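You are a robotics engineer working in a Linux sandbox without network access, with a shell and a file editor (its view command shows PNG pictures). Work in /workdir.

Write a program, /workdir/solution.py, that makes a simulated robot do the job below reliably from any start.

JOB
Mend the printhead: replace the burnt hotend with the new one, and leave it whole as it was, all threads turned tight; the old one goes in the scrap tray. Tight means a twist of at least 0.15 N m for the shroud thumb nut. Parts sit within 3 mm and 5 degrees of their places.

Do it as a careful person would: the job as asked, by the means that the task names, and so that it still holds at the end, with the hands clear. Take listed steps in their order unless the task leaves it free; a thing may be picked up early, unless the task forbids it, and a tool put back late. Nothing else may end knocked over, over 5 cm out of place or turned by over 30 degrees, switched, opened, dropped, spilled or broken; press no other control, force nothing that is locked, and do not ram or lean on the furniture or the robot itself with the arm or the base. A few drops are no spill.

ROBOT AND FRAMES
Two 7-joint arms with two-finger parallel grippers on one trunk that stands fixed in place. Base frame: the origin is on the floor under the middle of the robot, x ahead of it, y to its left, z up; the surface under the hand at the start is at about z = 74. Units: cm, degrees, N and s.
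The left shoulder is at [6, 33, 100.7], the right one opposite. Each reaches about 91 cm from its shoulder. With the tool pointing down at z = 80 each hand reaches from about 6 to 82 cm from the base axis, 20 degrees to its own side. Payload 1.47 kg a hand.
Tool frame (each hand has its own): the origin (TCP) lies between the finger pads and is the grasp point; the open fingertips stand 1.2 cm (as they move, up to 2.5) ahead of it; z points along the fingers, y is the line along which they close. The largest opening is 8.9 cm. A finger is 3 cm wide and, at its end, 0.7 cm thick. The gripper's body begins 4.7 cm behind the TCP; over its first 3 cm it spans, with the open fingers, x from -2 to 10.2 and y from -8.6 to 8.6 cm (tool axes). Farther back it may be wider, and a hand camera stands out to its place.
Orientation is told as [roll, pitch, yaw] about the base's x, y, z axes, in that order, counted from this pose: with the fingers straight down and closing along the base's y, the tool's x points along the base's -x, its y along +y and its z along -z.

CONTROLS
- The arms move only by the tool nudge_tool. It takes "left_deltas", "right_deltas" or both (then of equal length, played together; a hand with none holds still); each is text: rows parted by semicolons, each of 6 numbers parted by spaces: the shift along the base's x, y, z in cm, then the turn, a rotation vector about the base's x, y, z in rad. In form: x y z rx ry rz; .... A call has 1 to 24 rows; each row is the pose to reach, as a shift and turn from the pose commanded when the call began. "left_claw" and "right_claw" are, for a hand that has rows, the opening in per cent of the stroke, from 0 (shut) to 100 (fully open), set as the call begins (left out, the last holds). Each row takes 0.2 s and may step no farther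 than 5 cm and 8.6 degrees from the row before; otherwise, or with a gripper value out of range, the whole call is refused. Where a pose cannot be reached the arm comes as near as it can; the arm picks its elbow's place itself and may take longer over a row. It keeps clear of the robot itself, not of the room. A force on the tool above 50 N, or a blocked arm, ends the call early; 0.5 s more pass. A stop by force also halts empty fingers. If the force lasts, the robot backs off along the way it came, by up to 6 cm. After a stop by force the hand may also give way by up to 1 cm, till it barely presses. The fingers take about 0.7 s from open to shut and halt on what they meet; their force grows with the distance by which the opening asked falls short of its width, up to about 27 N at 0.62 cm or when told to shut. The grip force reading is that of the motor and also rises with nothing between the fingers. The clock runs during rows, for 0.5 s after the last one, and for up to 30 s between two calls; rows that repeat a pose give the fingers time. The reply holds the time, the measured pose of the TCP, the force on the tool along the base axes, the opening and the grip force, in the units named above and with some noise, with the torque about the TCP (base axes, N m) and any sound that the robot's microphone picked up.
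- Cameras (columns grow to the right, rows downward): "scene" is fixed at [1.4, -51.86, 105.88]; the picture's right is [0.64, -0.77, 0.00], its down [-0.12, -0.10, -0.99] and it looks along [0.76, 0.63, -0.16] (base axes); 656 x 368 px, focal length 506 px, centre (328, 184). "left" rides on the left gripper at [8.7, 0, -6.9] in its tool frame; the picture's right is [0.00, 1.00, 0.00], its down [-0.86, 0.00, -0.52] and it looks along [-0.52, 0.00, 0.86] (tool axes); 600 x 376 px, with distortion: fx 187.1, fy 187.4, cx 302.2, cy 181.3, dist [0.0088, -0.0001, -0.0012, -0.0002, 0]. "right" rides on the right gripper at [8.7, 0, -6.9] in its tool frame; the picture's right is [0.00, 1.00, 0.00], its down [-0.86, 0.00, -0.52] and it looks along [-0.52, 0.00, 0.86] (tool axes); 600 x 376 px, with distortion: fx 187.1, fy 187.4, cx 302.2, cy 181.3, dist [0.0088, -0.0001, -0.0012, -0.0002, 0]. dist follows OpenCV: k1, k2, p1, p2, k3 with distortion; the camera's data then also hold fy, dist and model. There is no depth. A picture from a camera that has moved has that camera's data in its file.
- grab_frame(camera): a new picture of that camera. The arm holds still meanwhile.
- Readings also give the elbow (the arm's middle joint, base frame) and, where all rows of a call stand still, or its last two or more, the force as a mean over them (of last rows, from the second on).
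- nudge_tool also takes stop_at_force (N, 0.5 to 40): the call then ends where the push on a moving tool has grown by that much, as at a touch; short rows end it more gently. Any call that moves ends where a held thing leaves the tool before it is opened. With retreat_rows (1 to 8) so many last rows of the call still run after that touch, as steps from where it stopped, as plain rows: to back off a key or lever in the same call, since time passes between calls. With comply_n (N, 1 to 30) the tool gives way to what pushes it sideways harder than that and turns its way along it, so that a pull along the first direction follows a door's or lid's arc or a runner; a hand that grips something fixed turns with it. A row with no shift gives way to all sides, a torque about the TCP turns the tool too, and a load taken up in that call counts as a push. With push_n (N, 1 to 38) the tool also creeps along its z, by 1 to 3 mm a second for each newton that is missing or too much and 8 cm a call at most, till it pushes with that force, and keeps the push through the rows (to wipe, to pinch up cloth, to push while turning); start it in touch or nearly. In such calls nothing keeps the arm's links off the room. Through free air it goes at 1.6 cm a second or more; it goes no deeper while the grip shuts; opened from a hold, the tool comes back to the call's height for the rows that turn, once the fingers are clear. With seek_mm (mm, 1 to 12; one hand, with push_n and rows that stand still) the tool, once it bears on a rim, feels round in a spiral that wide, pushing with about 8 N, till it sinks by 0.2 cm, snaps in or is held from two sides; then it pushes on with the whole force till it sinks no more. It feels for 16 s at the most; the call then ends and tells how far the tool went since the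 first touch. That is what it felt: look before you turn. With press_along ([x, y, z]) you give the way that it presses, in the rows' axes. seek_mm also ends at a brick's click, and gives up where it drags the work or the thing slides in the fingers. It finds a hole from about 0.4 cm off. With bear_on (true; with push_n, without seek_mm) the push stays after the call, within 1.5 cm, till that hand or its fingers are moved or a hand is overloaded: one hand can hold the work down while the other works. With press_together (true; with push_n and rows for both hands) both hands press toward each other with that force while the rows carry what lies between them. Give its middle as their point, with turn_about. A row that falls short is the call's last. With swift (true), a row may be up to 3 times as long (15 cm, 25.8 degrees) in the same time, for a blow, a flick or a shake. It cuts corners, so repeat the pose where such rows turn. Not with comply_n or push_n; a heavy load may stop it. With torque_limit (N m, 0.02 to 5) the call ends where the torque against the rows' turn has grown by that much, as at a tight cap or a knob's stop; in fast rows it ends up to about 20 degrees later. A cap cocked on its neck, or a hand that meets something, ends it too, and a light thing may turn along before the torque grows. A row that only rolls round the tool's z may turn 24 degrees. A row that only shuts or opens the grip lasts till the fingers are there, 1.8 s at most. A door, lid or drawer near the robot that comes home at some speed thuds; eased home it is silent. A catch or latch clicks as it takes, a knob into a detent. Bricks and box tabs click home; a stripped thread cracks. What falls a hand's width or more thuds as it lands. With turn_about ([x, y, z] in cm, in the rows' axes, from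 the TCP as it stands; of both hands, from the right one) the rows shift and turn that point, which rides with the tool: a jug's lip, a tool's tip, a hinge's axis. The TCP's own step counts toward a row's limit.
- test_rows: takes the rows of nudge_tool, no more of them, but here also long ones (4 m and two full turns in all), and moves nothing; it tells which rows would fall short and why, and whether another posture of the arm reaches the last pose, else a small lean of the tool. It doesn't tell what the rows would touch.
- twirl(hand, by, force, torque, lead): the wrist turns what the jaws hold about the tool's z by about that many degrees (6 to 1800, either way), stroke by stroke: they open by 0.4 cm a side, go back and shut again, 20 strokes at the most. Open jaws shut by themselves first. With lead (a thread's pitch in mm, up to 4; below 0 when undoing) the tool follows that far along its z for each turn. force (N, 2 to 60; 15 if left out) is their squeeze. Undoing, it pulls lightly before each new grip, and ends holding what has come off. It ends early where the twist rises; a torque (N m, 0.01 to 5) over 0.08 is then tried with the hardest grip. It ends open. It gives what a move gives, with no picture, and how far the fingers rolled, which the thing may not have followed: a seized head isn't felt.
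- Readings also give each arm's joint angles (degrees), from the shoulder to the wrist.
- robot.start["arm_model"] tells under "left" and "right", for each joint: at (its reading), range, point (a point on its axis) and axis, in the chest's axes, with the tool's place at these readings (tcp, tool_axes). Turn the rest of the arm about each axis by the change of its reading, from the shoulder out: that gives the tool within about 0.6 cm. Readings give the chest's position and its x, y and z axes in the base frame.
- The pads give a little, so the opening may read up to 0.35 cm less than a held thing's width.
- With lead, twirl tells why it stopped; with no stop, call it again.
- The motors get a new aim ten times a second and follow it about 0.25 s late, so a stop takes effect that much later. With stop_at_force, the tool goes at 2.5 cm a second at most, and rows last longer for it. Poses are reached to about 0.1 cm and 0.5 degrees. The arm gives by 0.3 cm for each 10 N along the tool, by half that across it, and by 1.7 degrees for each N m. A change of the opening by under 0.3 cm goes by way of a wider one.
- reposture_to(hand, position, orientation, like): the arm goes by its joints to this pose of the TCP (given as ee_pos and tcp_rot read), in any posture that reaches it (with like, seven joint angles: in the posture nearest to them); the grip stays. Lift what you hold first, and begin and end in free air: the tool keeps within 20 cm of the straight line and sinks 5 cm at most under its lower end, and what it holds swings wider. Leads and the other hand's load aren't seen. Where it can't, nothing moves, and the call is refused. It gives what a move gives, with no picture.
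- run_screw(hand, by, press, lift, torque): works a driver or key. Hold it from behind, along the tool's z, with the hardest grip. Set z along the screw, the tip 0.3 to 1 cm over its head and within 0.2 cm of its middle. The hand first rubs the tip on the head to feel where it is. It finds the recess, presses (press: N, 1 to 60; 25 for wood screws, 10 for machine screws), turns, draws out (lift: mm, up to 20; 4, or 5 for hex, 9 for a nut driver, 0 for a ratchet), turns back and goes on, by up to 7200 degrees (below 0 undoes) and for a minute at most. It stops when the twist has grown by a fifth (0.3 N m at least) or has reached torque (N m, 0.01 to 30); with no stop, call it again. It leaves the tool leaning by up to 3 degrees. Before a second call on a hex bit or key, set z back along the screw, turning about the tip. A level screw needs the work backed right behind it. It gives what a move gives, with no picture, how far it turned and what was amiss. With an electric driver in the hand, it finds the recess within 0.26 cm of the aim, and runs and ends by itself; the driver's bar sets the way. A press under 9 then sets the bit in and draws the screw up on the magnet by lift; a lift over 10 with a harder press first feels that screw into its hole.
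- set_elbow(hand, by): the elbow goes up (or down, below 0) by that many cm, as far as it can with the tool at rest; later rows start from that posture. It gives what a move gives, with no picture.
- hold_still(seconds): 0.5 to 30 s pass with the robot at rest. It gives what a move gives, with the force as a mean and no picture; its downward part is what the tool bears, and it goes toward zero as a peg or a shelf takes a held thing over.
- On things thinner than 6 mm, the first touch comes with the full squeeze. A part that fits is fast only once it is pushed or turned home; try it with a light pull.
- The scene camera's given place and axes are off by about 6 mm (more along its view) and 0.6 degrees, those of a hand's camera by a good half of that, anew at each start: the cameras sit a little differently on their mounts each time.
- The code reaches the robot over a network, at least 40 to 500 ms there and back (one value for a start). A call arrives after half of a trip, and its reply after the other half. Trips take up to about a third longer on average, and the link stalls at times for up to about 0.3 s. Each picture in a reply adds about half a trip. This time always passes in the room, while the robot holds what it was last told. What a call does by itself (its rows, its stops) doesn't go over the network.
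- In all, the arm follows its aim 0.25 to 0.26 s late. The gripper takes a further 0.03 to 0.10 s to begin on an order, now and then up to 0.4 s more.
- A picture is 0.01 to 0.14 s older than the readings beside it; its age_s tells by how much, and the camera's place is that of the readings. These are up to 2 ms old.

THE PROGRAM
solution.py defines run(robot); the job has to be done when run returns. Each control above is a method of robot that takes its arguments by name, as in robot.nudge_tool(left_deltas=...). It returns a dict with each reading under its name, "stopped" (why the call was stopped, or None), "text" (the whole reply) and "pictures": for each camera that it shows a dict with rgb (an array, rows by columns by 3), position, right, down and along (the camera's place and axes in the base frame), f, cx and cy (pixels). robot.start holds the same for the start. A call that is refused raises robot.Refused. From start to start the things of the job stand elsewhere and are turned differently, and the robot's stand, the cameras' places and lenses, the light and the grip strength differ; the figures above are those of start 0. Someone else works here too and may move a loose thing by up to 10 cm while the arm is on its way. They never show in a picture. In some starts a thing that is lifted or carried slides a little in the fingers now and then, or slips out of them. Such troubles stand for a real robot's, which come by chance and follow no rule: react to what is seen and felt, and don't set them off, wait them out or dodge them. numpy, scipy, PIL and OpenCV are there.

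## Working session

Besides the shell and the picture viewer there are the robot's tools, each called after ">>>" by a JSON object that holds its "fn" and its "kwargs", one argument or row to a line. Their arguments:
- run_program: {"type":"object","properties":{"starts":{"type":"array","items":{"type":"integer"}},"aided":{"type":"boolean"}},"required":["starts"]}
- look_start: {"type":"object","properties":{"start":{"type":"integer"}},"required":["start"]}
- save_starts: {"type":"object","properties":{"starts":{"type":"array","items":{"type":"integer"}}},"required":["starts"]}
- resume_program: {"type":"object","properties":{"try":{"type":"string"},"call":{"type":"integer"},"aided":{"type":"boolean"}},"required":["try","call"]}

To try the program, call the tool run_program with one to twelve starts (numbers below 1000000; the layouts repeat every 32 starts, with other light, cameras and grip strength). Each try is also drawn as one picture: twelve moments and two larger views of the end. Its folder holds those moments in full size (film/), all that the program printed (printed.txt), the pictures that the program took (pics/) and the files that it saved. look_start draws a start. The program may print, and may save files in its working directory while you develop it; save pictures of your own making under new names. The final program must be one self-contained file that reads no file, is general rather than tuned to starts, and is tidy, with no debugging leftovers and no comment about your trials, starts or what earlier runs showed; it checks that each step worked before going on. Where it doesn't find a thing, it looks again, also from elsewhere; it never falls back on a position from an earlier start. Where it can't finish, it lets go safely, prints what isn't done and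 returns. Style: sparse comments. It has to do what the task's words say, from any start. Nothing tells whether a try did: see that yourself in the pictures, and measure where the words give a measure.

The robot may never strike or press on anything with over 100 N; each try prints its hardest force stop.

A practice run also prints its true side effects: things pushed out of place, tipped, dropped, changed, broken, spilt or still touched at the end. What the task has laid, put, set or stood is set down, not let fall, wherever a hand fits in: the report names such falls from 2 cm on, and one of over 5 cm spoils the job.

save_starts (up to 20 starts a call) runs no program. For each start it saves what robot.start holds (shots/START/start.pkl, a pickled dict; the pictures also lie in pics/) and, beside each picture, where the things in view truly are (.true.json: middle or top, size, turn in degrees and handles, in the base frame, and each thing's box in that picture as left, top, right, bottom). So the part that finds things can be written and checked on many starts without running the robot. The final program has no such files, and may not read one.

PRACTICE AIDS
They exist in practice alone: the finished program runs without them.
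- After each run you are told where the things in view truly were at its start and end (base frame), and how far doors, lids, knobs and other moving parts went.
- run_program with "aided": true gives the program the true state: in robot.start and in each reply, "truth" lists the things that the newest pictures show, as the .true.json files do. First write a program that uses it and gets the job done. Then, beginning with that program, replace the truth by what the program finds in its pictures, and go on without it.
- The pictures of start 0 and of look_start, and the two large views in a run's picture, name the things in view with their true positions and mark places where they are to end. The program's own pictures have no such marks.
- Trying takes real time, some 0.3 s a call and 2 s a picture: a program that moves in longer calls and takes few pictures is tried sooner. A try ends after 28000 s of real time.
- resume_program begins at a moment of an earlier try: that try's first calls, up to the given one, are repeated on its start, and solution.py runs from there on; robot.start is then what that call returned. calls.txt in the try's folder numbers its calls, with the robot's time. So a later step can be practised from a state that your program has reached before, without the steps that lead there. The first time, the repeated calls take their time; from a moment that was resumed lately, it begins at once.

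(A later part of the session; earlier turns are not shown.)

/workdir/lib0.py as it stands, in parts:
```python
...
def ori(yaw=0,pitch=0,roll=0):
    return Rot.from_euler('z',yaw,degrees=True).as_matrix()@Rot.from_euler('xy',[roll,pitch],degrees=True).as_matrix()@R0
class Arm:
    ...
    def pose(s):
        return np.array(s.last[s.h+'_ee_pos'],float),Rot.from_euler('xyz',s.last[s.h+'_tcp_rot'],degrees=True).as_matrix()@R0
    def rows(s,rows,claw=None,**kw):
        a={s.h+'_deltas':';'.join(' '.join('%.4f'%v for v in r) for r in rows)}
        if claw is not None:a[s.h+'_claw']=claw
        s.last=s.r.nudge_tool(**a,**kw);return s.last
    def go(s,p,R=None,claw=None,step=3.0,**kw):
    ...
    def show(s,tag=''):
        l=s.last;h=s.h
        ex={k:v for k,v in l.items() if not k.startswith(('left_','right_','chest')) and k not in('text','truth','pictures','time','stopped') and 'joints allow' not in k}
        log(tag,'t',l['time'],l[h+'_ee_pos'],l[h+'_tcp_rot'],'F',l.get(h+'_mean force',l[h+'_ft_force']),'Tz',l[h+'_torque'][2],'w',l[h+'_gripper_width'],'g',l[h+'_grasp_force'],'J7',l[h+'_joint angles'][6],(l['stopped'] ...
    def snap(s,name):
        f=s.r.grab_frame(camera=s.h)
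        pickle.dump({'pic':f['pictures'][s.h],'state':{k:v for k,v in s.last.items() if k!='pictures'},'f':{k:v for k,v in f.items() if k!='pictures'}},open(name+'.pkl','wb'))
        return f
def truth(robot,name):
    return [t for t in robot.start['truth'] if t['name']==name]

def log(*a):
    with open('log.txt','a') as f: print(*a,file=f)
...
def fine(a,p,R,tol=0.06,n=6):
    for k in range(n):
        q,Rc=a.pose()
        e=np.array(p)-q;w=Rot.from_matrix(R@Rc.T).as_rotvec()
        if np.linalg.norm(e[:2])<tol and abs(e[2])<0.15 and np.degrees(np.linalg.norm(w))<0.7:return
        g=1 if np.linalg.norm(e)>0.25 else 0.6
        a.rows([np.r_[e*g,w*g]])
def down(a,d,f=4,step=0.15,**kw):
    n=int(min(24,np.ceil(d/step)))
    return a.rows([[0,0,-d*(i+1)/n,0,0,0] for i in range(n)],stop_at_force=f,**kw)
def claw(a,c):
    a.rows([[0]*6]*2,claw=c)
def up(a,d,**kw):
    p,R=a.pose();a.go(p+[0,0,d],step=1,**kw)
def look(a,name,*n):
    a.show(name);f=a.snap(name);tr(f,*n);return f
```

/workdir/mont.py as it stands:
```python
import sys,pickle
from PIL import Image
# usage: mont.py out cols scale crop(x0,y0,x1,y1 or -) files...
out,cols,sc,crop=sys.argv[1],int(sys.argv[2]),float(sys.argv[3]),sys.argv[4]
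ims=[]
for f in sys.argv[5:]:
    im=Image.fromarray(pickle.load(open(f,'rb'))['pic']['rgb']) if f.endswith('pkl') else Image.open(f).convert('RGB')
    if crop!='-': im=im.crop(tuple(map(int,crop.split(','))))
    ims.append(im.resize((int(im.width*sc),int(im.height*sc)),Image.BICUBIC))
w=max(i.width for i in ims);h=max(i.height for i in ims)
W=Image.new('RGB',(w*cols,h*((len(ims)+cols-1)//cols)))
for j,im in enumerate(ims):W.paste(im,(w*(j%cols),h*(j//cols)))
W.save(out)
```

View /workdir/runs/010_start0/film.png

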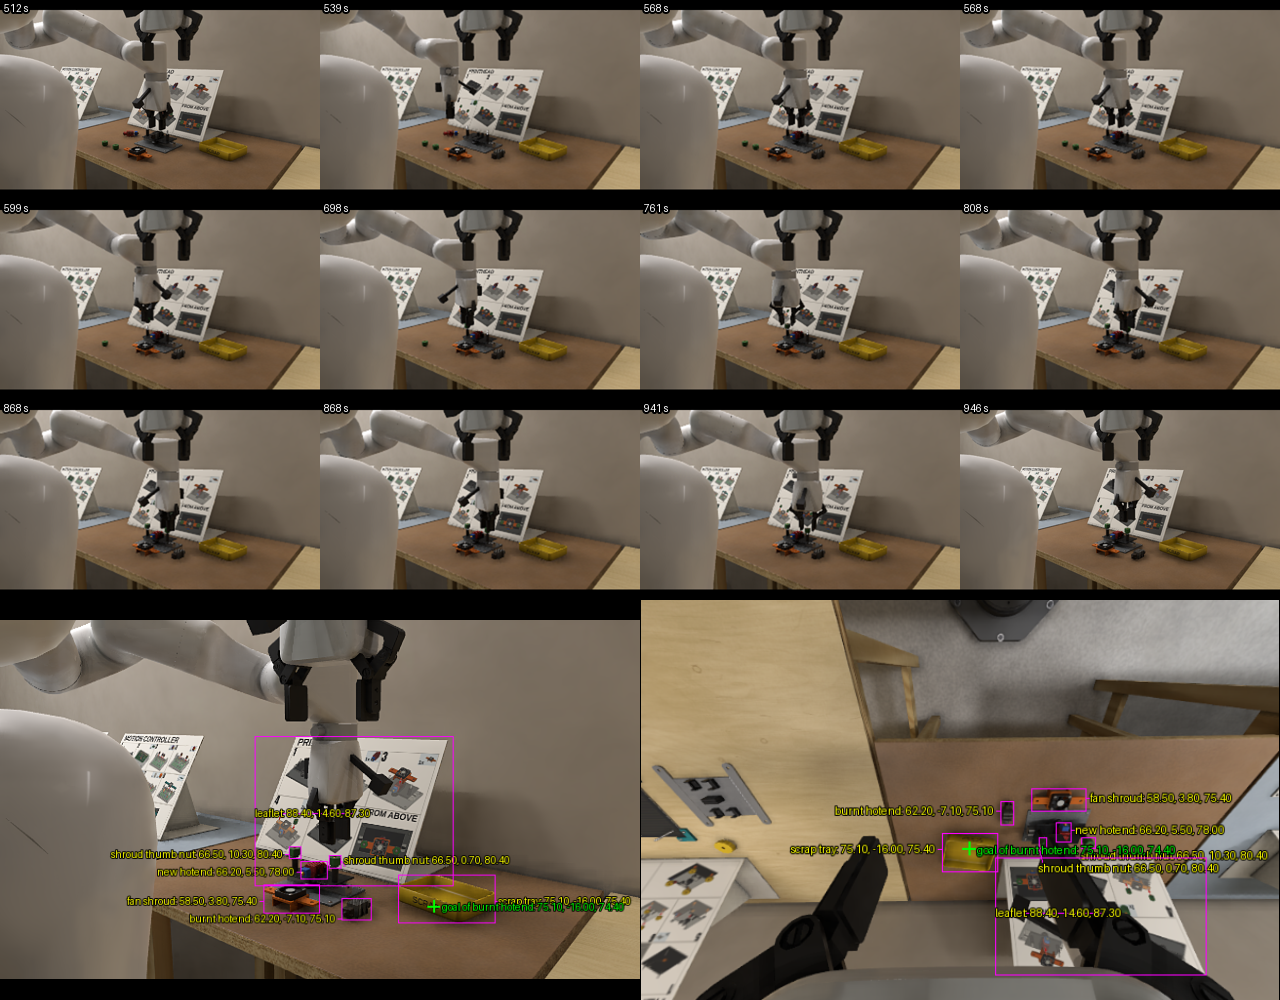

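```bash
cd /workdir
cat > exp9.py <<'E'
def run(robot):
    L=Arm(robot,'left');Rr=Arm(robot,'right')
    pickle.dump(robot.start['truth'],open('truth.pkl','wb'))
    Rr.go([42,-25,102],ori(0),step=4);L.last=Rr.last
    L.go([52,17,99],ori(10,-20),step=4);L.rows([[0]*6]);L.snap('sl');Rr.last=L.last
    Rr.go([52,-14,99],ori(-10,-20),step=4);Rr.rows([[0]*6]);Rr.snap('sr')
    Rr.go([36,-30,100],ori(-20),step=4);L.last=Rr.last
    c=np.array(truth(robot,'fan shroud')[0]['centre'])
    a=L
    for k,(d,y,p) in enumerate([((-2,0,12),10,0),((1,0,6.5),5,0),((-5,0,6),5,-15),((0,0,6.5),50,0),((0,0,6.5),90,0),((0,0,6.5),135,0),((0,0,6.5),180,0),((0,0,6.5),225,0),((0,0,6.5),270,0)]):
        a.go(c+d,ori(y,p));a.rows([[0]*6]);a.show('c%d'%k);a.snap('c%d'%k)
    a.go(c+[0,0,6.5],ori(180));a.go(c+[0,0,6.5],ori(90))
    a.go(c+[0,-4.8,6.5],ori(90));a.show('r');log(a.last['left_joint angles'])
    a.go(c+[0,0,6.5],ori(0));a.show('0');log(a.last['left_joint angles'])
E
cat lib0.py exp9.py > solution.py
```

```text
(no output)
```

>>> {"fn": "run_program", "kwargs": {
  "starts": [1,3,6,8,10,13],
  "aided": true
}}

```text
start 1: the program ran to its end; ended at 47 s after 39 calls; force stops 0; side effects: none; picture: runs/011_start1/film.png
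truly, at the start (base frame, cm): new hotend middle [60.5, -6.7, 75.1], turned 175.0 degrees; fan shroud middle [66.5, 10.5, 79.1], turned -90.0 degrees; shroud thumb nut middle [66.5, 15.3, 80.4], turned -90.0 degrees; shroud thumb nut middle [66.5, 5.7, 80.4], turned -90.0 degrees; burnt hotend middle [66.2, 10.5, 78.0], turned -90.0 degrees; scrap top [76.6, -12.4, 74.4], turned -91.0 degrees; scrap tray middle [76.6, -12.4, 75.4], turned -91.0 degrees
truly, at the end (base frame, cm): new hotend middle [60.5, -6.7, 75.1], turned 175.0 degrees; fan shroud middle [66.5, 10.5, 79.1], turned -90.0 degrees; shroud thumb nut middle [66.5, 15.3, 80.4], turned -90.0 degrees; shroud thumb nut middle [66.5, 5.7, 80.4], turned -90.0 degrees; burnt hotend middle [66.2, 10.5, 78.0], turned -90.0 degrees; scrap top [76.6, -12.4, 74.4], turned -91.0 degrees; leaflet middle [85.4, 20.9, 87.3], turned -102.0 degrees; scrap tray middle [76.6, -12.4, 75.4], turned -91.0 degrees

start 3: the program ran to its end; ended at 46 s after 39 calls; force stops 0; side effects: none; picture: runs/011_start3/film.png
truly, at the start (base frame, cm): new hotend middle [56.2, -9.7, 75.1], turned -150.0 degrees; fan shroud middle [71.5, 15.5, 79.1], turned -90.0 degrees; shroud thumb nut middle [71.5, 20.3, 80.4], turned -90.0 degrees; shroud thumb nut middle [71.5, 10.7, 80.4], turned -90.0 degrees; burnt hotend middle [71.2, 15.5, 78.0], turned -90.0 degrees; scrap top [82.4, -5.9, 74.4], turned -101.0 degrees
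truly, at the end (base frame, cm): new hotend middle [56.2, -9.7, 75.1], turned -150.0 degrees; fan shroud middle [71.5, 15.5, 79.1], turned -90.0 degrees; shroud thumb nut middle [71.5, 20.3, 80.4], turned -90.0 degrees; shroud thumb nut middle [71.5, 10.7, 80.4], turned -90.0 degrees; burnt hotend middle [71.2, 15.5, 78.0], turned -90.0 degrees; scrap top [82.4, -5.9, 74.4], turned -101.0 degrees; leaflet middle [91.8, 27.8, 87.3], turned -92.0 degrees; scrap tray middle [82.4, -5.9, 75.4], turned -101.0 degrees

start 6: the program ran to its end; ended at 53 s after 39 calls; force stops 0; side effects: none; picture: runs/011_start6/film.png
truly, at the start (base frame, cm): new hotend middle [56.5, -19.3, 75.1], turned 137.0 degrees; fan shroud middle [66.5, 0.5, 79.1], turned -90.0 degrees; shroud thumb nut middle [66.5, 5.3, 80.4], turned -90.0 degrees; shroud thumb nut middle [66.5, -4.3, 80.4], turned -90.0 degrees; burnt hotend middle [66.2, 0.5, 78.0], turned -90.0 degrees; scrap top [75.2, -23.7, 74.4], turned -111.0 degrees; scrap tray middle [75.2, -23.7, 75.4], turned -111.0 degrees
truly, at the end (base frame, cm): new hotend middle [56.5, -19.3, 75.1], turned 137.0 degrees; fan shroud middle [66.5, 0.5, 79.1], turned -90.0 degrees; shroud thumb nut middle [66.5, 5.3, 80.4], turned -90.0 degrees; shroud thumb nut middle [66.5, -4.3, 80.4], turned -90.0 degrees; burnt hotend middle [66.2, 0.5, 78.0], turned -90.0 degrees; scrap top [75.2, -23.7, 74.4], turned -111.0 degrees; leaflet middle [84.7, 9.4, 87.3], turned -87.0 degrees; scrap tray middle [75.2, -23.7, 75.4], turned -111.0 degrees

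start 8: the program ran to its end; ended at 42 s after 39 calls; force stops 0; side effects: none; picture: runs/011_start8/film.png
truly, at the start (base frame, cm): new hotend middle [70.5, 6.6, 75.2], turned -169.0 degrees; fan shroud middle [66.5, 15.5, 79.1], turned -90.0 degrees; shroud thumb nut middle [66.5, 20.3, 80.4], turned -90.0 degrees; shroud thumb nut middle [66.5, 10.7, 80.4], turned -90.0 degrees; burnt hotend middle [66.2, 15.5, 78.0], turned -90.0 degrees; scrap top [65.5, -5.5, 74.4], turned -88.0 degrees; scrap tray middle [65.5, -5.5, 75.4], turned -88.0 degrees
truly, at the end (base frame, cm): new hotend middle [70.5, 6.6, 75.2], turned -169.0 degrees; fan shroud middle [66.5, 15.5, 79.1], turned -90.0 degrees; shroud thumb nut middle [66.5, 20.3, 80.4], turned -90.0 degrees; shroud thumb nut middle [66.5, 10.7, 80.4], turned -90.0 degrees; burnt hotend middle [66.2, 15.5, 78.0], turned -90.0 degrees; scrap top [65.5, -5.5, 74.4], turned -88.0 degrees; leaflet middle [88.3, 23.2, 87.3], turned -86.0 degrees; scrap tray middle [65.5, -5.5, 75.4], turned -88.0 degrees

start 10: the program ran to its end; ended at 60 s after 39 calls; force stops 0; side effects: none; picture: runs/011_start10/film.png
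truly, at the start (base frame, cm): new hotend middle [70.7, 34.6, 75.1], turned 62.0 degrees; fan shroud middle [71.5, 20.5, 79.1], turned -90.0 degrees; shroud thumb nut middle [71.5, 25.3, 80.4], turned -90.0 degrees; shroud thumb nut middle [71.5, 15.7, 80.4], turned -90.0 degrees; burnt hotend middle [71.2, 20.5, 78.0], turned -90.0 degrees; scrap top [67.3, -0.9, 74.4], turned -43.0 degrees; scrap tray middle [67.3, -0.9, 75.4], turned -43.0 degrees
truly, at the end (base frame, cm): new hotend middle [70.7, 34.6, 75.1], turned 62.0 degrees; fan shroud middle [71.5, 20.5, 79.1], turned -90.0 degrees; shroud thumb nut middle [71.5, 25.3, 80.4], turned -90.0 degrees; shroud thumb nut middle [71.5, 15.7, 80.4], turned -90.0 degrees; burnt hotend middle [71.2, 20.5, 78.0], turned -90.0 degrees; scrap top [67.3, -0.9, 74.4], turned -43.0 degrees; leaflet middle [93.9, 28.5, 87.3], turned -90.0 degrees; scrap tray middle [67.3, -0.9, 75.4], turned -43.0 degrees

start 13: the program ran to its end; ended at 52 s after 39 calls; force stops 0; side effects: none; picture: runs/011_start13/film.png
truly, at the start (base frame, cm): new hotend middle [60.4, -8.1, 75.1], turned 0.0 degrees; fan shroud middle [66.5, 5.5, 79.1], turned -90.0 degrees; shroud thumb nut middle [66.5, 10.3, 80.4], turned -90.0 degrees; shroud thumb nut middle [66.5, 0.7, 80.4], turned -90.0 degrees; burnt hotend middle [66.2, 5.5, 78.0], turned -90.0 degrees; scrap top [72.7, -17.5, 74.4], turned -95.0 degrees; stepper driver module middle [44.2, 55.0, 75.9], turned -90.0 degrees
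truly, at the end (base frame, cm): new hotend middle [60.4, -8.1, 75.1], turned 0.0 degrees; fan shroud middle [66.5, 5.5, 79.1], turned -90.0 degrees; shroud thumb nut middle [66.5, 10.3, 80.4], turned -90.0 degrees; shroud thumb nut middle [66.5, 0.7, 80.4], turned -90.0 degrees; burnt hotend middle [66.2, 5.5, 78.0], turned -90.0 degrees; scrap top [72.7, -17.5, 74.4], turned -95.0 degrees; leaflet middle [86.8, 18.3, 87.3], turned -90.0 degrees; scrap tray middle [72.7, -17.5, 75.4], turned -95.0 degrees
```

```bash
cd /workdir; ls -d runs/01[1-9]*; for r in runs/01[1-6]*; do tail -4 $r/log.txt | cut -c1-70; done; python3 mont.py v/a.png 3 1 - runs/01[1-6]*/sl.pkl runs/01[1-3]*/sr.pkl
```

```text
runs/011_start1
runs/011_start10
runs/011_start13
runs/011_start3
runs/011_start6
runs/011_start8
r t 44.2 [66.53, 5.73, 85.59] [-0.1, -0.3, 90.4] F [-0.2, 0.6, -0.5] T
[39.1, 47.5, -23.5, 69.2, 18.3, 66.9, -74.3]
0 t 47.3 [66.43, 10.49, 85.59] [0.0, 0.1, -0.3] F [-0.7, -0.4, 0.5] Tz
[25.4, 40.8, -7.0, 77.4, 5.2, 62.2, -162.7]
r t 56.0 [71.4, 15.69, 85.61] [0.1, -0.2, 90.2] F [-0.3, -0.4, 0.2] Tz
[33.5, 53.4, -33.6, 62.4, 27.7, 71.7, -87.4]
0 t 59.5 [71.61, 20.58, 85.65] [-0.1, 0.2, -0.1] F [-0.4, 0.7, -0.5] T
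[20.4, 47.3, -15.7, 67.4, 12.6, 67.1, -175.5]
r t 48.5 [66.32, 0.74, 85.73] [0.5, -0.1, 90.0] F [0.1, 0.4, -1.5] Tz 
[49.5, 58.9, -43.7, 56.8, 37.5, 76.9, -77.1]
0 t 51.8 [66.62, 5.4, 85.44] [-0.1, 0.2, 0.0] F [-0.3, -0.1, 0.4] Tz 0
[43.7, 50.3, -32.0, 67.7, 26.0, 69.1, -168.0]
r t 43.0 [71.36, 10.86, 85.41] [-0.1, -0.1, 90.0] F [-0.3, 0.6, -0.2] 
[37.4, 58.5, -38.4, 55.4, 33.1, 75.2, -84.5]
0 t 46.0 [71.61, 15.59, 85.66] [0.1, -0.1, 0.0] F [0.6, 0.1, 0.0] Tz 0
[29.9, 52.1, -26.7, 62.1, 22.0, 70.4, -175.0]
r t 50.0 [66.48, -4.22, 85.46] [0.0, -0.2, 90.0] F [0.4, 0.2, -0.9] Tz
[39.6, 63.7, -22.2, 39.5, 20.0, 79.4, -64.5]
0 t 53.2 [66.42, 0.41, 85.68] [-0.1, 0.4, 0.1] F [-0.4, -0.1, 0.7] Tz 
[33.5, 52.4, -9.9, 57.6, 8.5, 71.0, -155.2]
r t 39.0 [66.62, 10.69, 85.51] [0.0, -0.2, 90.3] F [-0.2, -0.9, 0.9] T
[48.6, 49.5, -43.7, 75.5, 34.2, 68.4, -87.1]
0 t 42.0 [66.38, 15.37, 85.6] [-0.2, 0.1, -0.4] F [0.3, -0.2, -0.8] Tz
[36.2, 40.4, -27.5, 82.6, 20.0, 62.0, -175.5]
```

View /workdir/v/a.png

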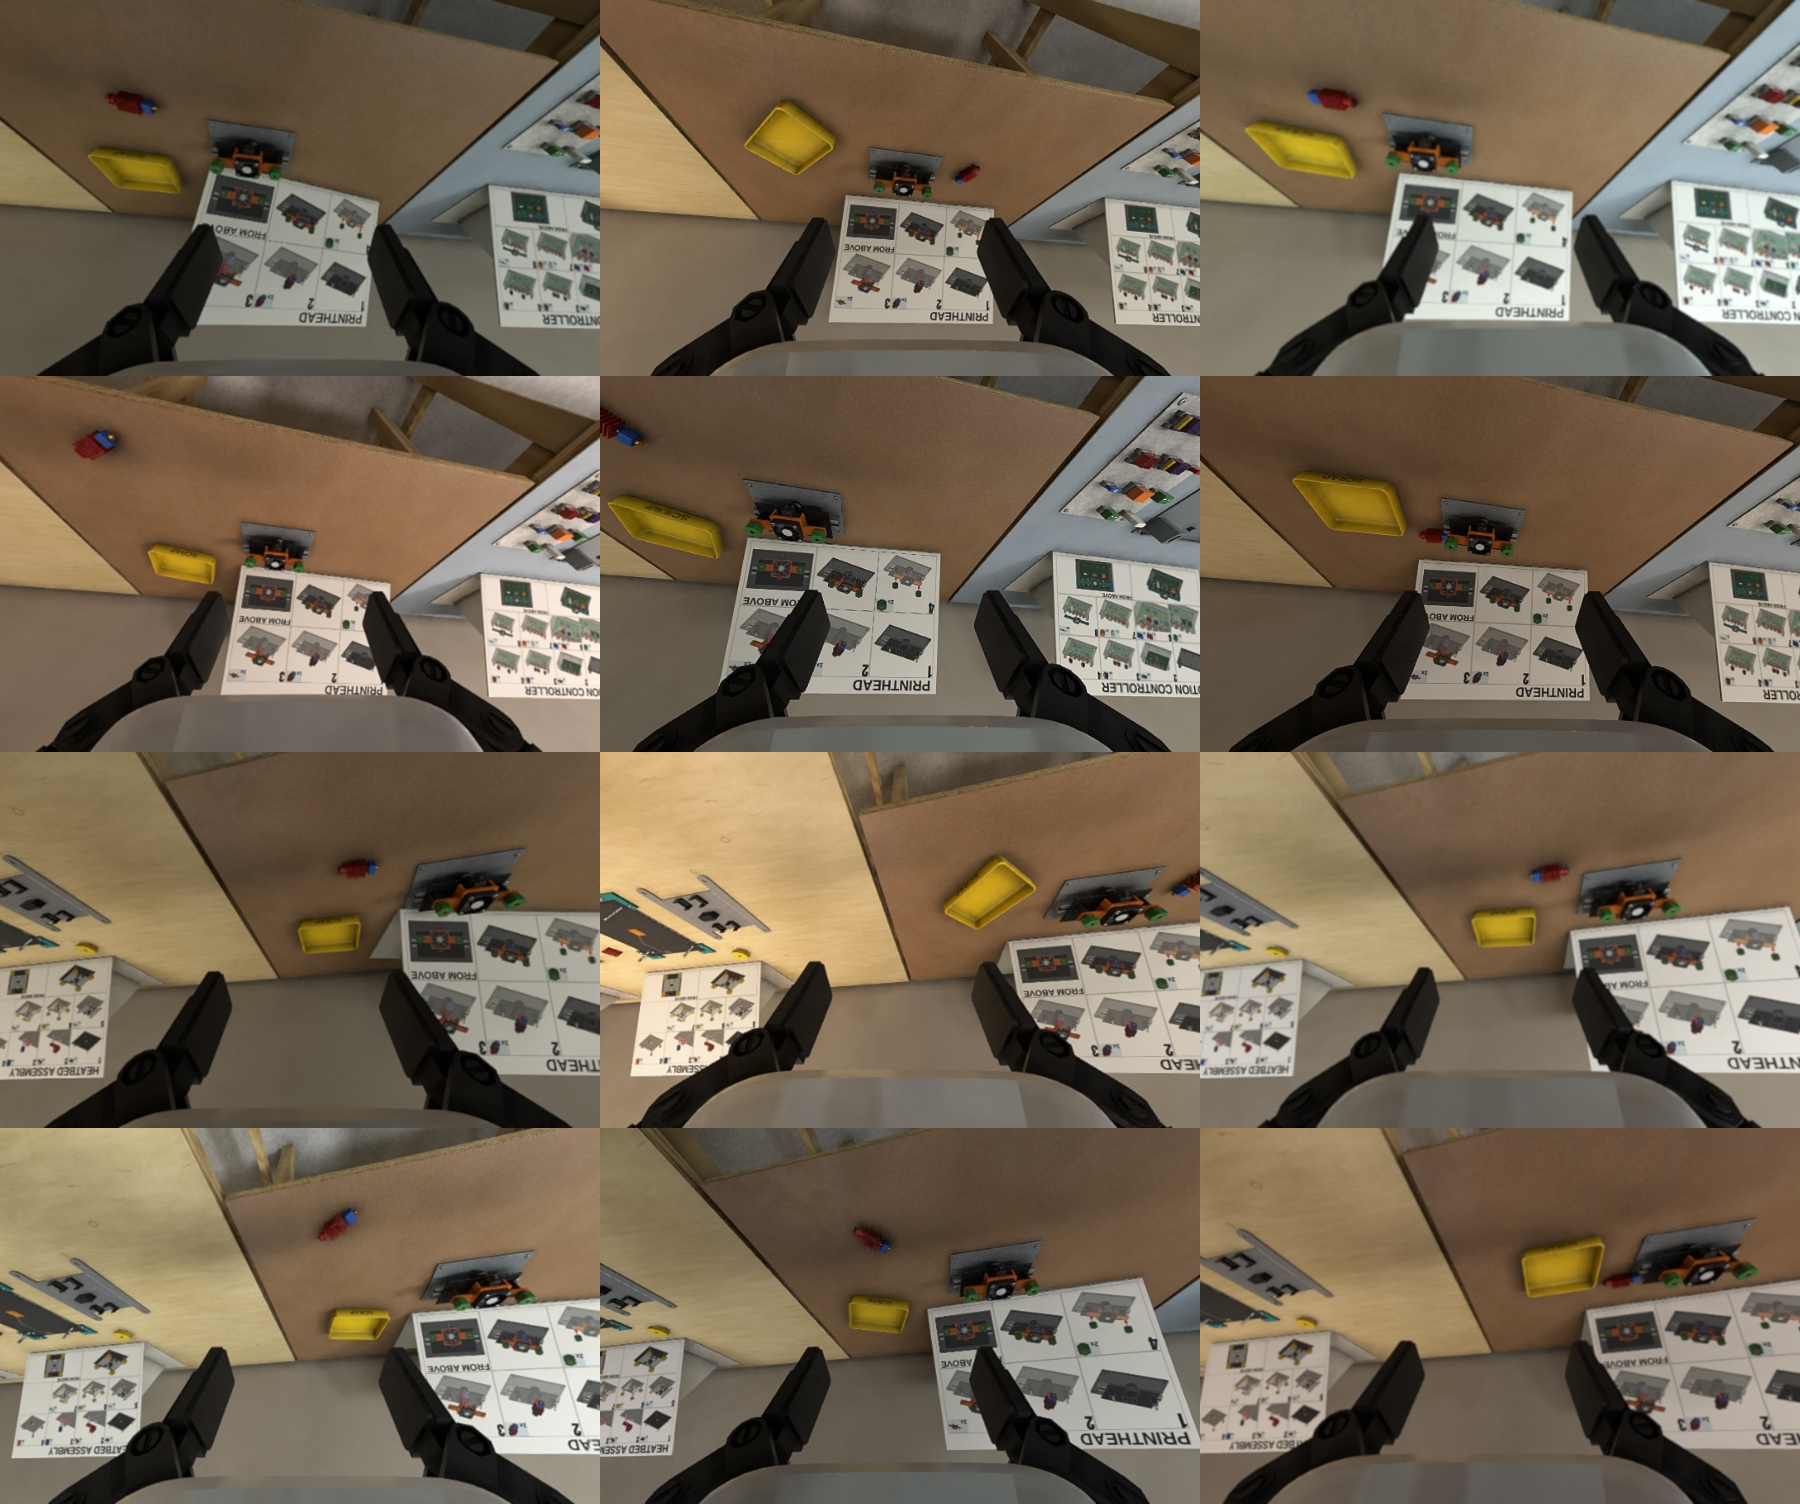

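```bash
cd /workdir
cat > exp10.py <<'E'
def run(robot):
    a=Arm(robot,'left');b=Arm(robot,'right');a.last=robot.hold_still(seconds=0.5)
    def show(name,offs):
        a.go([54,6,92],ori(0));a.go([54,6,92],ori(0,40,0))
        b.last=a.last
        for k,(o,r) in enumerate(offs):
            b.go(np.array([54,6,92])+o,r,claw=100);b.rows([[0]*6]);b.show(name);b.snap(name+str(k))
        b.go([42,-22,100],ori(0));a.last=b.last;a.go([54,6,92],ori(0))
    src=(54.0,13.9);dst=(66.5,10.3)
    up(a,4);a.go([*src,87],ori(20),claw=42);a.go([*src,77.3],ori(20));fine(a,[*src,77.3],ori(20));claw(a,0);up(a,9)
    show('nut',[((-7,-8,-5),ori(0,0,80)),((-3,-8,-5),ori(0,0,80))])
    a.go([*dst,87],ori(90));a.go([*dst,84.1],ori(90))
    for dx,dy in [(0,0),(0.05,0),(-0.05,0),(0,0.05),(0,-0.05),(0.1,0),(-0.1,0),(0,0.1),(0,-0.1),(0.2,0)]:
        T=[dst[0]+dx,dst[1]+dy,84.0];a.go(T,ori(90));fine(a,T,ori(90),tol=0.04);down(a,1.2,f=4,step=0.1);a.last=dict(a.last,stopped=None);a.last.pop([k for k in a.last if k.startswith('stopped in')][0],0) if any(k.startswith('stopped in') for k in a.last) else 0
        look(a,'d','nut')
    a.rows([[0]*6]*5,push_n=6,seek_mm=3);a.show('seek');log(a.last['text'][-400:]);look(a,'seek','nut')
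    claw(a,42);a.go([*dst,82.7],ori(90));look(a,'rel','nut')
E
cat lib0.py exp10.py > solution.py
```

```text
(no output)
```

>>> {"fn": "resume_program", "kwargs": {
  "try": "007_start0",
  "call": 119,
  "aided": true
}}

```text
start 0: the program ran to its end; ended at 627 s after 99 calls; force stops 0; side effects: none; picture: runs/012_start0/film.png
truly, at the start (base frame, cm): new hotend middle [68.1, 21.1, 75.1], turned 43.0 degrees; fan shroud middle [66.5, 5.5, 79.1], turned -90.0 degrees; shroud thumb nut middle [66.5, 10.3, 80.4], turned -90.0 degrees; shroud thumb nut middle [66.5, 0.7, 80.4], turned -90.0 degrees; burnt hotend middle [66.2, 5.5, 78.0], turned -90.0 degrees; scrap top [75.1, -16.0, 74.4], turned -101.0 degrees; stepper driver module middle [48.4, 55.0, 75.9], turned 90.0 degrees; stepper driver module middle [44.2, 55.0, 75.9], turned -90.0 degrees; scrap tray middle [75.1, -16.0, 75.4], turned -101.0 degrees
truly, at the end (base frame, cm): new hotend middle [68.1, 21.1, 75.1], turned 43.0 degrees; fan shroud middle [54.0, 3.0, 75.4], turned -90.0 degrees; shroud thumb nut middle [66.5, 10.3, 80.9], turned -98.0 degrees; shroud thumb nut middle [54.0, 19.8, 74.9], turned 11.0 degrees; burnt hotend middle [66.2, 5.5, 78.0], turned -90.0 degrees; scrap top [75.1, -16.0, 74.4], turned -101.0 degrees; leaflet middle [88.4, 14.6, 87.3], turned -91.0 degrees; scrap tray middle [75.1, -16.0, 75.4], turned -101.0 degrees
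```

```bash
cd /workdir && R=runs/012_start0; grep -v "^right\|^chest\|54.0, 19.8\|54.0, 13.9" $R/log.txt| cut -c1-330 | sed 's/ w 2.*J7/ /'; tail -1 $R/calls.txt; python3 mont.py v/a.png 2 2.5 150,60,450,300 $R/nut{0,1}.pkl
```

```text
nut t 530.8 [47.08, -1.99, 87.05] [79.9, 0.0, 0.0] F [0.14, -0.06, -0.02] Tz -0.01 w 8.86 g 0.0 J7 -175.3  
nut t 533.0 [50.9, -1.98, 87.03] [79.9, 0.0, 0.0] F [0.32, -0.12, 0.03] Tz -0.01 w 8.86 g 0.2 J7 -169.1  
d t 552.2 [66.49, 10.31, 83.05] [0.0, 0.2, 89.9] F [0.1, -0.4, 0.2] Tz -0.03  -60.8  
    shroud thumb nut [66.5, 10.3, 80.9] -98.0 0 [80.0, 81.7]
d t 561.3 [66.51, 10.3, 83.09] [0.3, -0.2, 89.8] F [0.6, -0.3, 0.7] Tz -0.06  -60.7  
    shroud thumb nut [66.5, 10.3, 80.9] -98.0 0 [80.0, 81.7]
d t 568.5 [66.48, 10.32, 83.12] [0.0, 0.0, 90.2] F [0.1, -0.1, 0.3] Tz 0.0  -60.4  
    shroud thumb nut [66.5, 10.3, 80.9] -98.0 0 [80.0, 81.7]
d t 575.9 [66.49, 10.34, 83.16] [0.1, 0.2, 90.1] F [0.8, -1.5, 0.2] Tz -0.01  -60.7  
    shroud thumb nut [66.5, 10.3, 80.9] -98.0 0 [80.0, 81.7]
d t 585.2 [66.48, 10.33, 83.16] [-0.3, -0.2, 90.1] F [0.4, -0.1, 0.6] Tz -0.02  -60.4  
    shroud thumb nut [66.5, 10.3, 80.9] -98.0 0 [80.0, 81.7]
d t 593.6 [66.61, 10.25, 83.68] [0.1, -0.1, 90.2] F [-0.9, 0.3, 0.1] Tz -0.01  -60.5  
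    shroud thumb nut [66.6, 10.3, 81.4] -98.0 0 [80.5, 82.2]
d t 601.5 [66.5, 10.33, 83.2] [-0.1, 0.0, 90.4] F [3.2, 1.0, -0.5] Tz -0.03  -60.2  
    shroud thumb nut [66.5, 10.3, 80.9] -98.0 0 [80.0, 81.7]
d t 606.4 [66.48, 10.34, 83.23] [0.0, -0.3, 89.8] F [-0.6, 0.3, -0.3] Tz 0.0  -60.7  
    shroud thumb nut [66.5, 10.3, 80.9] -98.0 0 [80.0, 81.7]
d t 611.8 [66.51, 10.23, 83.69] [0.3, -0.3, 89.7] F [-0.1, 0.4, 0.0] Tz 0.0  -61.0  
    shroud thumb nut [66.5, 10.3, 81.3] -99.0 1 [80.4, 82.2]
d t 618.9 [66.77, 10.29, 83.83] [0.0, 0.1, 89.7] F [-0.1, -0.3, -0.1] Tz -0.02  -61.3  
    shroud thumb nut [66.8, 10.3, 81.5] -99.0 0 [80.6, 82.3]
seek t 624.0 [66.47, 10.36, 83.25] [-0.4, 0.0, 89.8] F [-0.29, 0.35, 5.05] Tz -0.01  -60.8 stopped in row 5 (left hand): it sank and bears again, or is held from two sides; the commanded pose is now th {'the left tool went since the first touch': [-0.29, 0.05, -0.58], 'stopped in row 5 (left hand)': 'it sank and 
8.7, -133.3]
left joints allow a turn about the tool's z of: [130.0, -260.0]
the left tool went since the first touch: [-0.29, 0.05, -0.58]
stopped in row 5 (left hand): it sank and bears again, or is held from two sides; the commanded pose is now the measured one
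seek t 624.0 [66.47, 10.36, 83.25] [-0.4, 0.0, 89.8] F [-0.29, 0.35, 5.05] Tz -0.01  -60.8 stopped in row 5 (left hand): it sank and bears again, or is held from two sides; the commanded pose is now th {'the left tool went since the first touch': [-0.29, 0.05, -0.58], 'stopped in row 5 (left hand)': 'it sank and 
    shroud thumb nut [66.5, 10.3, 80.9] -98.0 0 [80.0, 81.7]
rel t 626.4 [66.55, 10.34, 82.7] [0.2, 0.0, 89.8] F [0.9, 0.7, 0.3] Tz -0.01 w 3.78 g 0.1 J7 -60.9  
    shroud thumb nut [66.5, 10.3, 80.9] -98.0 0 [80.0, 81.7]
218 626.5 s grab_frame
```

View /workdir/v/a.png

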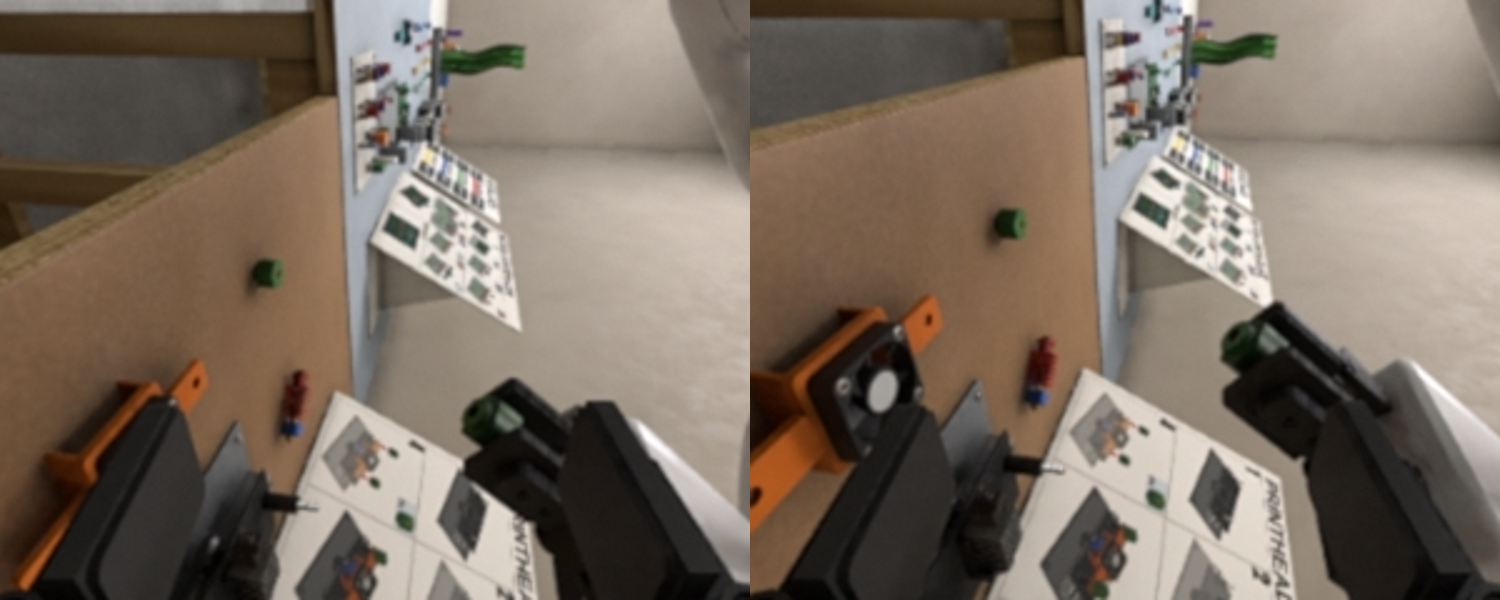

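```bash
cd /workdir
cat > exp11.py <<'E'
def run(robot):
    a=Arm(robot,'left');a.last=robot.hold_still(seconds=0.5)
    dst=(66.5,10.3)
    for k in range(5):
        a.last=robot.twirl(hand='left',by=1800,force=20,lead=0.8,torque=0.22);look(a,'e','nut')
        if a.last['stopped']:break
    p,R=a.pose();y=a.last['left_tcp_rot'][2]%360
    if 180<y<345:a.go(p,ori(180))
    a.go([*dst,82.5],ori(150));fine(a,[*dst,82.5],ori(150));claw(a,0);a.last=robot.hold_still(seconds=0.5);a.show('g')
    for k in range(30):
        a.rows([[0,0,0,0,0,-np.radians(1.0 if k<14 else 3)]]*4);f=robot.grab_frame(camera='left') if k%3==0 else None
        l=a.last;log(k,l['left_tcp_rot'][2],l['left_torque'][2],l['left_gripper_width'],[t['yaw'] for t in f['truth'] if 'nut' in t['name'] and t['centre'][2]>79] if f else '',[x for x in l if 'sound' in x or 'heard' in x],l['stopped'])
    log(a.last['text'][-300:])
E
cat lib0.py exp11.py > solution.py
```

```text
(no output)
```

>>> {"fn": "resume_program", "kwargs": {
  "try": "012_start0",
  "call": 218,
  "aided": true
}}

```text
start 0: the program ran to its end; ended at 826 s after 48 calls; force stops 0; side effects: ph nut0 is still touched; picture: runs/013_start0/film.png
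truly, at the start (base frame, cm): new hotend middle [68.1, 21.1, 75.1], turned 43.0 degrees; fan shroud middle [66.5, 5.5, 79.1], turned -90.0 degrees; shroud thumb nut middle [66.5, 10.3, 80.4], turned -90.0 degrees; shroud thumb nut middle [66.5, 0.7, 80.4], turned -90.0 degrees; burnt hotend middle [66.2, 5.5, 78.0], turned -90.0 degrees; scrap top [75.1, -16.0, 74.4], turned -101.0 degrees; stepper driver module middle [48.4, 55.0, 75.9], turned 90.0 degrees; stepper driver module middle [44.2, 55.0, 75.9], turned -90.0 degrees; scrap tray middle [75.1, -16.0, 75.4], turned -101.0 degrees
truly, at the end (base frame, cm): new hotend middle [68.1, 21.1, 75.1], turned 43.0 degrees; fan shroud middle [54.0, 3.0, 75.4], turned -90.0 degrees; shroud thumb nut middle [66.5, 10.3, 80.4], turned -97.0 degrees; shroud thumb nut middle [54.0, 19.8, 74.9], turned 11.0 degrees; burnt hotend middle [66.2, 5.5, 78.0], turned -90.0 degrees; scrap top [75.1, -16.0, 74.4], turned -101.0 degrees; leaflet middle [88.4, 14.6, 87.3], turned -91.0 degrees; scrap tray middle [75.1, -16.0, 75.4], turned -101.0 degrees
```

```bash
cd /workdir && R=runs/013_start0; grep -v "^right\|^chest\|54.0, 19.8\|54.0, 13.9" $R/log.txt| cut -c1-230 | sed 's/\[\] None//'
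```

```text
e t 700.0 [66.53, 10.3, 82.66] [0.4, -0.7, -19.9] F [-0.02, -0.25, 0.19] Tz 0.01 w 3.27 g 0.0 J7 -163.1  {'fingers rolled': 1190.0, 'strokes': 8}
    shroud thumb nut [66.5, 10.3, 80.6] 152.0 0 [79.7, 81.4]
e t 774.4 [66.48, 10.3, 82.56] [-0.4, -0.3, 134.9] F [-0.11, 0.03, -0.1] Tz 0.0 w 3.27 g 0.1 J7 -20.4 the twist at the wrist rose to the torque asked for {'fingers rolled': 965.0, 'strokes': 8}
    shroud thumb nut [66.5, 10.3, 80.4] -97.0 0 [79.5, 81.2]
g t 778.5 [66.51, 10.32, 82.4] [-0.2, 0.0, 150.2] F [-0.34, -0.5, 0.34] Tz 0.0 w 2.23 g 27.1 J7 -6.6  
0 149.3 0.12 2.23 [-97.0] 
1 148.3 0.13 2.23  
2 147.3 0.02 2.23  
3 146.3 0.08 2.23 [-97.0] 
4 145.1 0.07 2.23  
5 144.1 0.06 2.23  
6 143.1 0.0 2.14 [-97.0] 
7 141.9 -0.07 2.14  
8 141.2 0.04 2.14  
9 140.0 -0.04 2.14 [-97.0] 
10 139.0 0.04 2.14  
11 138.1 0.05 2.14  
12 137.2 0.08 2.14 [-97.0] 
13 136.2 0.06 2.14  
14 133.4 0.17 2.19  
15 130.2 0.12 2.19 [-97.0] 
16 127.2 0.12 2.19  
17 124.2 -0.04 2.19  
18 120.9 0.0 2.19 [-97.0] 
19 118.2 0.07 2.19  
20 115.3 0.13 2.19  
21 112.3 0.15 2.19 [-97.0] 
22 109.3 0.18 2.21  
23 106.3 0.11 2.21  
24 103.2 0.07 2.21 [-97.0] 
25 100.3 0.06 2.21  
26 97.2 0.0 2.17  
27 94.2 0.04 2.17 [-97.0] 
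28 91.0 0.02 2.17  
29 88.4 0.16 2.21  
th: 8.86
left joints allow a turn about the tool's z of: [120.0, -260.0]
```

```bash
cd /workdir
head -230 runs/013_start0/calls.txt | tail -13 | tr '\n' ';'
cat > exp12.py <<'E'
def run(robot):
    a=Arm(robot,'left');a.last=robot.hold_still(seconds=0.5)
    dst=(66.5,10.3)
    for T in (0.2,0.25,0.3,0.35,0.45,0.6,1.0):
        a.last=robot.twirl(hand='left',by=120,force=30,lead=0.8,torque=T);log('T',T);look(a,'e','nut')
        log(a.last['text'].split('chest axes')[1][55:].replace('\n',' | '))
    a.go([*dst,82.5],ori(120));fine(a,[*dst,82.5],ori(120))
    for sg in (-1,1):
      for lim in (0.1,0.15,0.2,0.25,0.3,0.4):
        a.go([*dst,82.5],ori(120),claw=38);claw(a,0)
        a.rows([[0,0,0,0,0,sg*np.radians(3*(i+1))] for i in range(8)],torque_limit=lim);log('lim',sg,lim);look(a,'u','nut');claw(a,38)
E
cat lib0.py exp12.py > solution.py
```

```text
218 630.3 s grab_frame;219 631.5 s hold_still;220 700.0 s twirl;221 700.1 s grab_frame;222 774.4 s twirl;223 774.5 s grab_frame;224 775.8 s nudge_tool;225 777.2 s nudge_tool;226 778.5 s hold_still;227 780.0 s nudge_tool;228 780.1 s grab_frame;229 781.7 s nudge_tool;230 783.2 s nudge_tool;
```

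>>> {"fn": "resume_program", "kwargs": {
  "try": "013_start0",
  "call": 223,
  "aided": true
}}

```text
start 0: the program ran to its end; ended at 976 s after 80 calls; force stops 0; side effects: none; picture: runs/014_start0/film.png
truly, at the start (base frame, cm): new hotend middle [68.1, 21.1, 75.1], turned 43.0 degrees; fan shroud middle [66.5, 5.5, 79.1], turned -90.0 degrees; shroud thumb nut middle [66.5, 10.3, 80.4], turned -90.0 degrees; shroud thumb nut middle [66.5, 0.7, 80.4], turned -90.0 degrees; burnt hotend middle [66.2, 5.5, 78.0], turned -90.0 degrees; scrap top [75.1, -16.0, 74.4], turned -101.0 degrees; stepper driver module middle [48.4, 55.0, 75.9], turned 90.0 degrees; stepper driver module middle [44.2, 55.0, 75.9], turned -90.0 degrees; scrap tray middle [75.1, -16.0, 75.4], turned -101.0 degrees
truly, at the end (base frame, cm): new hotend middle [68.1, 21.1, 75.1], turned 43.0 degrees; fan shroud middle [54.0, 3.0, 75.4], turned -90.0 degrees; shroud thumb nut middle [66.5, 10.3, 80.4], turned -26.0 degrees; shroud thumb nut middle [54.0, 19.8, 74.9], turned 11.0 degrees; burnt hotend middle [66.2, 5.5, 78.0], turned -90.0 degrees; scrap top [75.1, -16.0, 74.4], turned -101.0 degrees; leaflet middle [88.4, 14.6, 87.3], turned -91.0 degrees; scrap tray middle [75.1, -16.0, 75.4], turned -101.0 degrees
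```

```bash
cd /workdir && R=runs/014_start0; grep -v "^right\|^chest\|54.0, 19.8\|54.0, 13.9" $R/log.txt| sed 's/ F \[[^]]*\]//; s/shroud thumb nut//; s/{.*//'| cut -c1-190
```

```text
T 0.2
e t 787.0 [66.49, 10.33, 82.56] [-0.2, -0.3, 132.7] Tz 0.03 w 3.29 g 0.1 J7 -22.6 the twist at the wrist rose to the torque asked for 
     [66.5, 10.3, 80.4] -97.0 0 [79.5, 81.2]
ingers rolled: 2.0 | strokes: 2 | stopped: the twist at the wrist rose to the torque asked for
T 0.25
e t 799.8 [66.5, 10.32, 82.56] [-0.1, -0.3, 112.7] Tz 0.01 w 3.29 g 0.1 J7 -41.0 the twist at the wrist rose to the torque asked for 
     [66.5, 10.3, 80.4] -97.0 0 [79.5, 81.2]
ingers rolled: 17.0 | strokes: 2 | stopped: the twist at the wrist rose to the torque asked for
T 0.3
e t 810.0 [66.5, 10.33, 82.58] [0.3, 0.2, -7.5] Tz -0.01 w 3.37 g 0.2 J7 -151.9  
     [66.5, 10.3, 80.4] -97.0 0 [79.5, 81.2]
ingers rolled: 120.0 | strokes: 2
T 0.35
e t 834.5 [66.56, 10.32, 82.5] [0.4, 0.2, -7.8] Tz 0.01 w 3.26 g 0.1 J7 -152.3  
     [66.5, 10.3, 80.4] -97.0 0 [79.5, 81.2]
ingers rolled: 120.0 | strokes: 3
T 0.45
e t 856.7 [66.52, 10.3, 82.54] [0.6, 0.3, -7.8] Tz -0.02 w 3.26 g 0.1 J7 -152.3  
     [66.5, 10.3, 80.4] -97.0 0 [79.5, 81.2]
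ingers rolled: 120.0 | strokes: 2
T 0.6
e t 878.0 [66.62, 10.26, 82.58] [0.8, 0.0, -7.6] Tz -0.01 w 3.26 g 0.1 J7 -152.0  
     [66.5, 10.3, 80.4] -97.0 0 [79.5, 81.2]
ingers rolled: 120.0 | strokes: 2
T 1.0
e t 898.8 [66.6, 10.27, 82.59] [0.6, -0.2, -7.3] Tz 0.03 w 3.26 g 0.1 J7 -151.9  
     [66.5, 10.3, 80.4] -97.0 0 [79.5, 81.2]
ingers rolled: 120.0 | strokes: 2
lim -1 0.1
u t 909.8 [66.53, 10.28, 82.48] [0.0, 0.0, 119.1] Tz -0.11 w 2.16 g 26.9 J7 -35.7 stopped in row 2 (left hand): the torque grew by the amount asked; the commanded pose is now the measured on
     [66.5, 10.3, 80.4] -97.0 0 [79.5, 81.2]
lim -1 0.15
u t 914.4 [66.52, 10.3, 82.48] [-0.1, -0.1, 118.6] Tz -0.1 w 2.17 g 26.8 J7 -36.1 stopped in row 2 (left hand): the torque grew by the amount asked; the commanded pose is now the measured on
     [66.5, 10.3, 80.4] -97.0 0 [79.5, 81.2]
lim -1 0.2
u t 919.3 [66.46, 10.4, 82.49] [0.2, 0.0, 117.6] Tz -0.08 w 2.16 g 26.9 J7 -37.3 stopped in row 3 (left hand): the torque grew by the amount asked; the commanded pose is now the measured one
     [66.5, 10.3, 80.4] -97.0 0 [79.5, 81.2]
lim -1 0.25
u t 924.5 [66.48, 10.32, 82.5] [-0.1, 0.0, 113.0] Tz -0.1 w 2.16 g 27.3 J7 -41.3 stopped in row 3 (left hand): the torque grew by the amount asked; the commanded pose is now the measured one
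     [66.5, 10.3, 80.4] -97.0 0 [79.5, 81.2]
lim -1 0.3
u t 931.9 [66.48, 10.34, 82.46] [0.2, -0.1, 96.1] Tz 0.01 w 2.18 g 27.0 J7 -56.9  
     [66.5, 10.3, 80.4] -97.0 0 [79.5, 81.2]
lim -1 0.4
u t 939.9 [66.5, 10.3, 82.54] [0.2, -0.2, 96.1] Tz 0.08 w 2.17 g 27.2 J7 -56.8  
     [66.5, 10.3, 80.4] -97.0 0 [79.5, 81.2]
lim 1 0.1
u t 945.0 [66.51, 10.3, 82.58] [0.2, 0.0, 120.7] Tz 0.19 w 2.14 g 26.8 J7 -34.3 stopped in row 2 (left hand): the torque grew by the amount asked; the commanded pose is now the measured one 
     [66.5, 10.3, 80.4] -95.0 0 [79.5, 81.2]
lim 1 0.15
u t 949.9 [66.51, 10.3, 82.56] [-0.1, -0.1, 121.5] Tz 0.18 w 2.18 g 26.7 J7 -33.3 stopped in row 2 (left hand): the torque grew by the amount asked; the commanded pose is now the measured on
     [66.5, 10.3, 80.4] -94.0 0 [79.5, 81.2]
lim 1 0.2
u t 954.7 [66.49, 10.33, 82.52] [-0.2, -0.1, 123.6] Tz 0.14 w 2.16 g 26.9 J7 -31.3 stopped in row 3 (left hand): the torque grew by the amount asked; the commanded pose is now the measured o
     [66.5, 10.3, 80.4] -93.0 0 [79.5, 81.2]
lim 1 0.25
u t 961.5 [66.51, 10.33, 82.54] [0.1, 0.0, 143.6] Tz -0.08 w 2.19 g 26.9 J7 -13.2  
     [66.5, 10.3, 80.4] -75.0 0 [79.5, 81.2]
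lim 1 0.3
u t 967.7 [66.54, 10.29, 82.44] [-0.2, -0.1, 144.2] Tz 0.0 w 2.19 g 27.3 J7 -12.4  
     [66.5, 10.3, 80.4] -50.0 0 [79.5, 81.2]
lim 1 0.4
u t 974.3 [66.56, 10.29, 82.54] [0.0, 0.2, 144.0] Tz 0.01 w 2.17 g 26.5 J7 -12.8  
     [66.5, 10.3, 80.4] -26.0 0 [79.5, 81.2]
```

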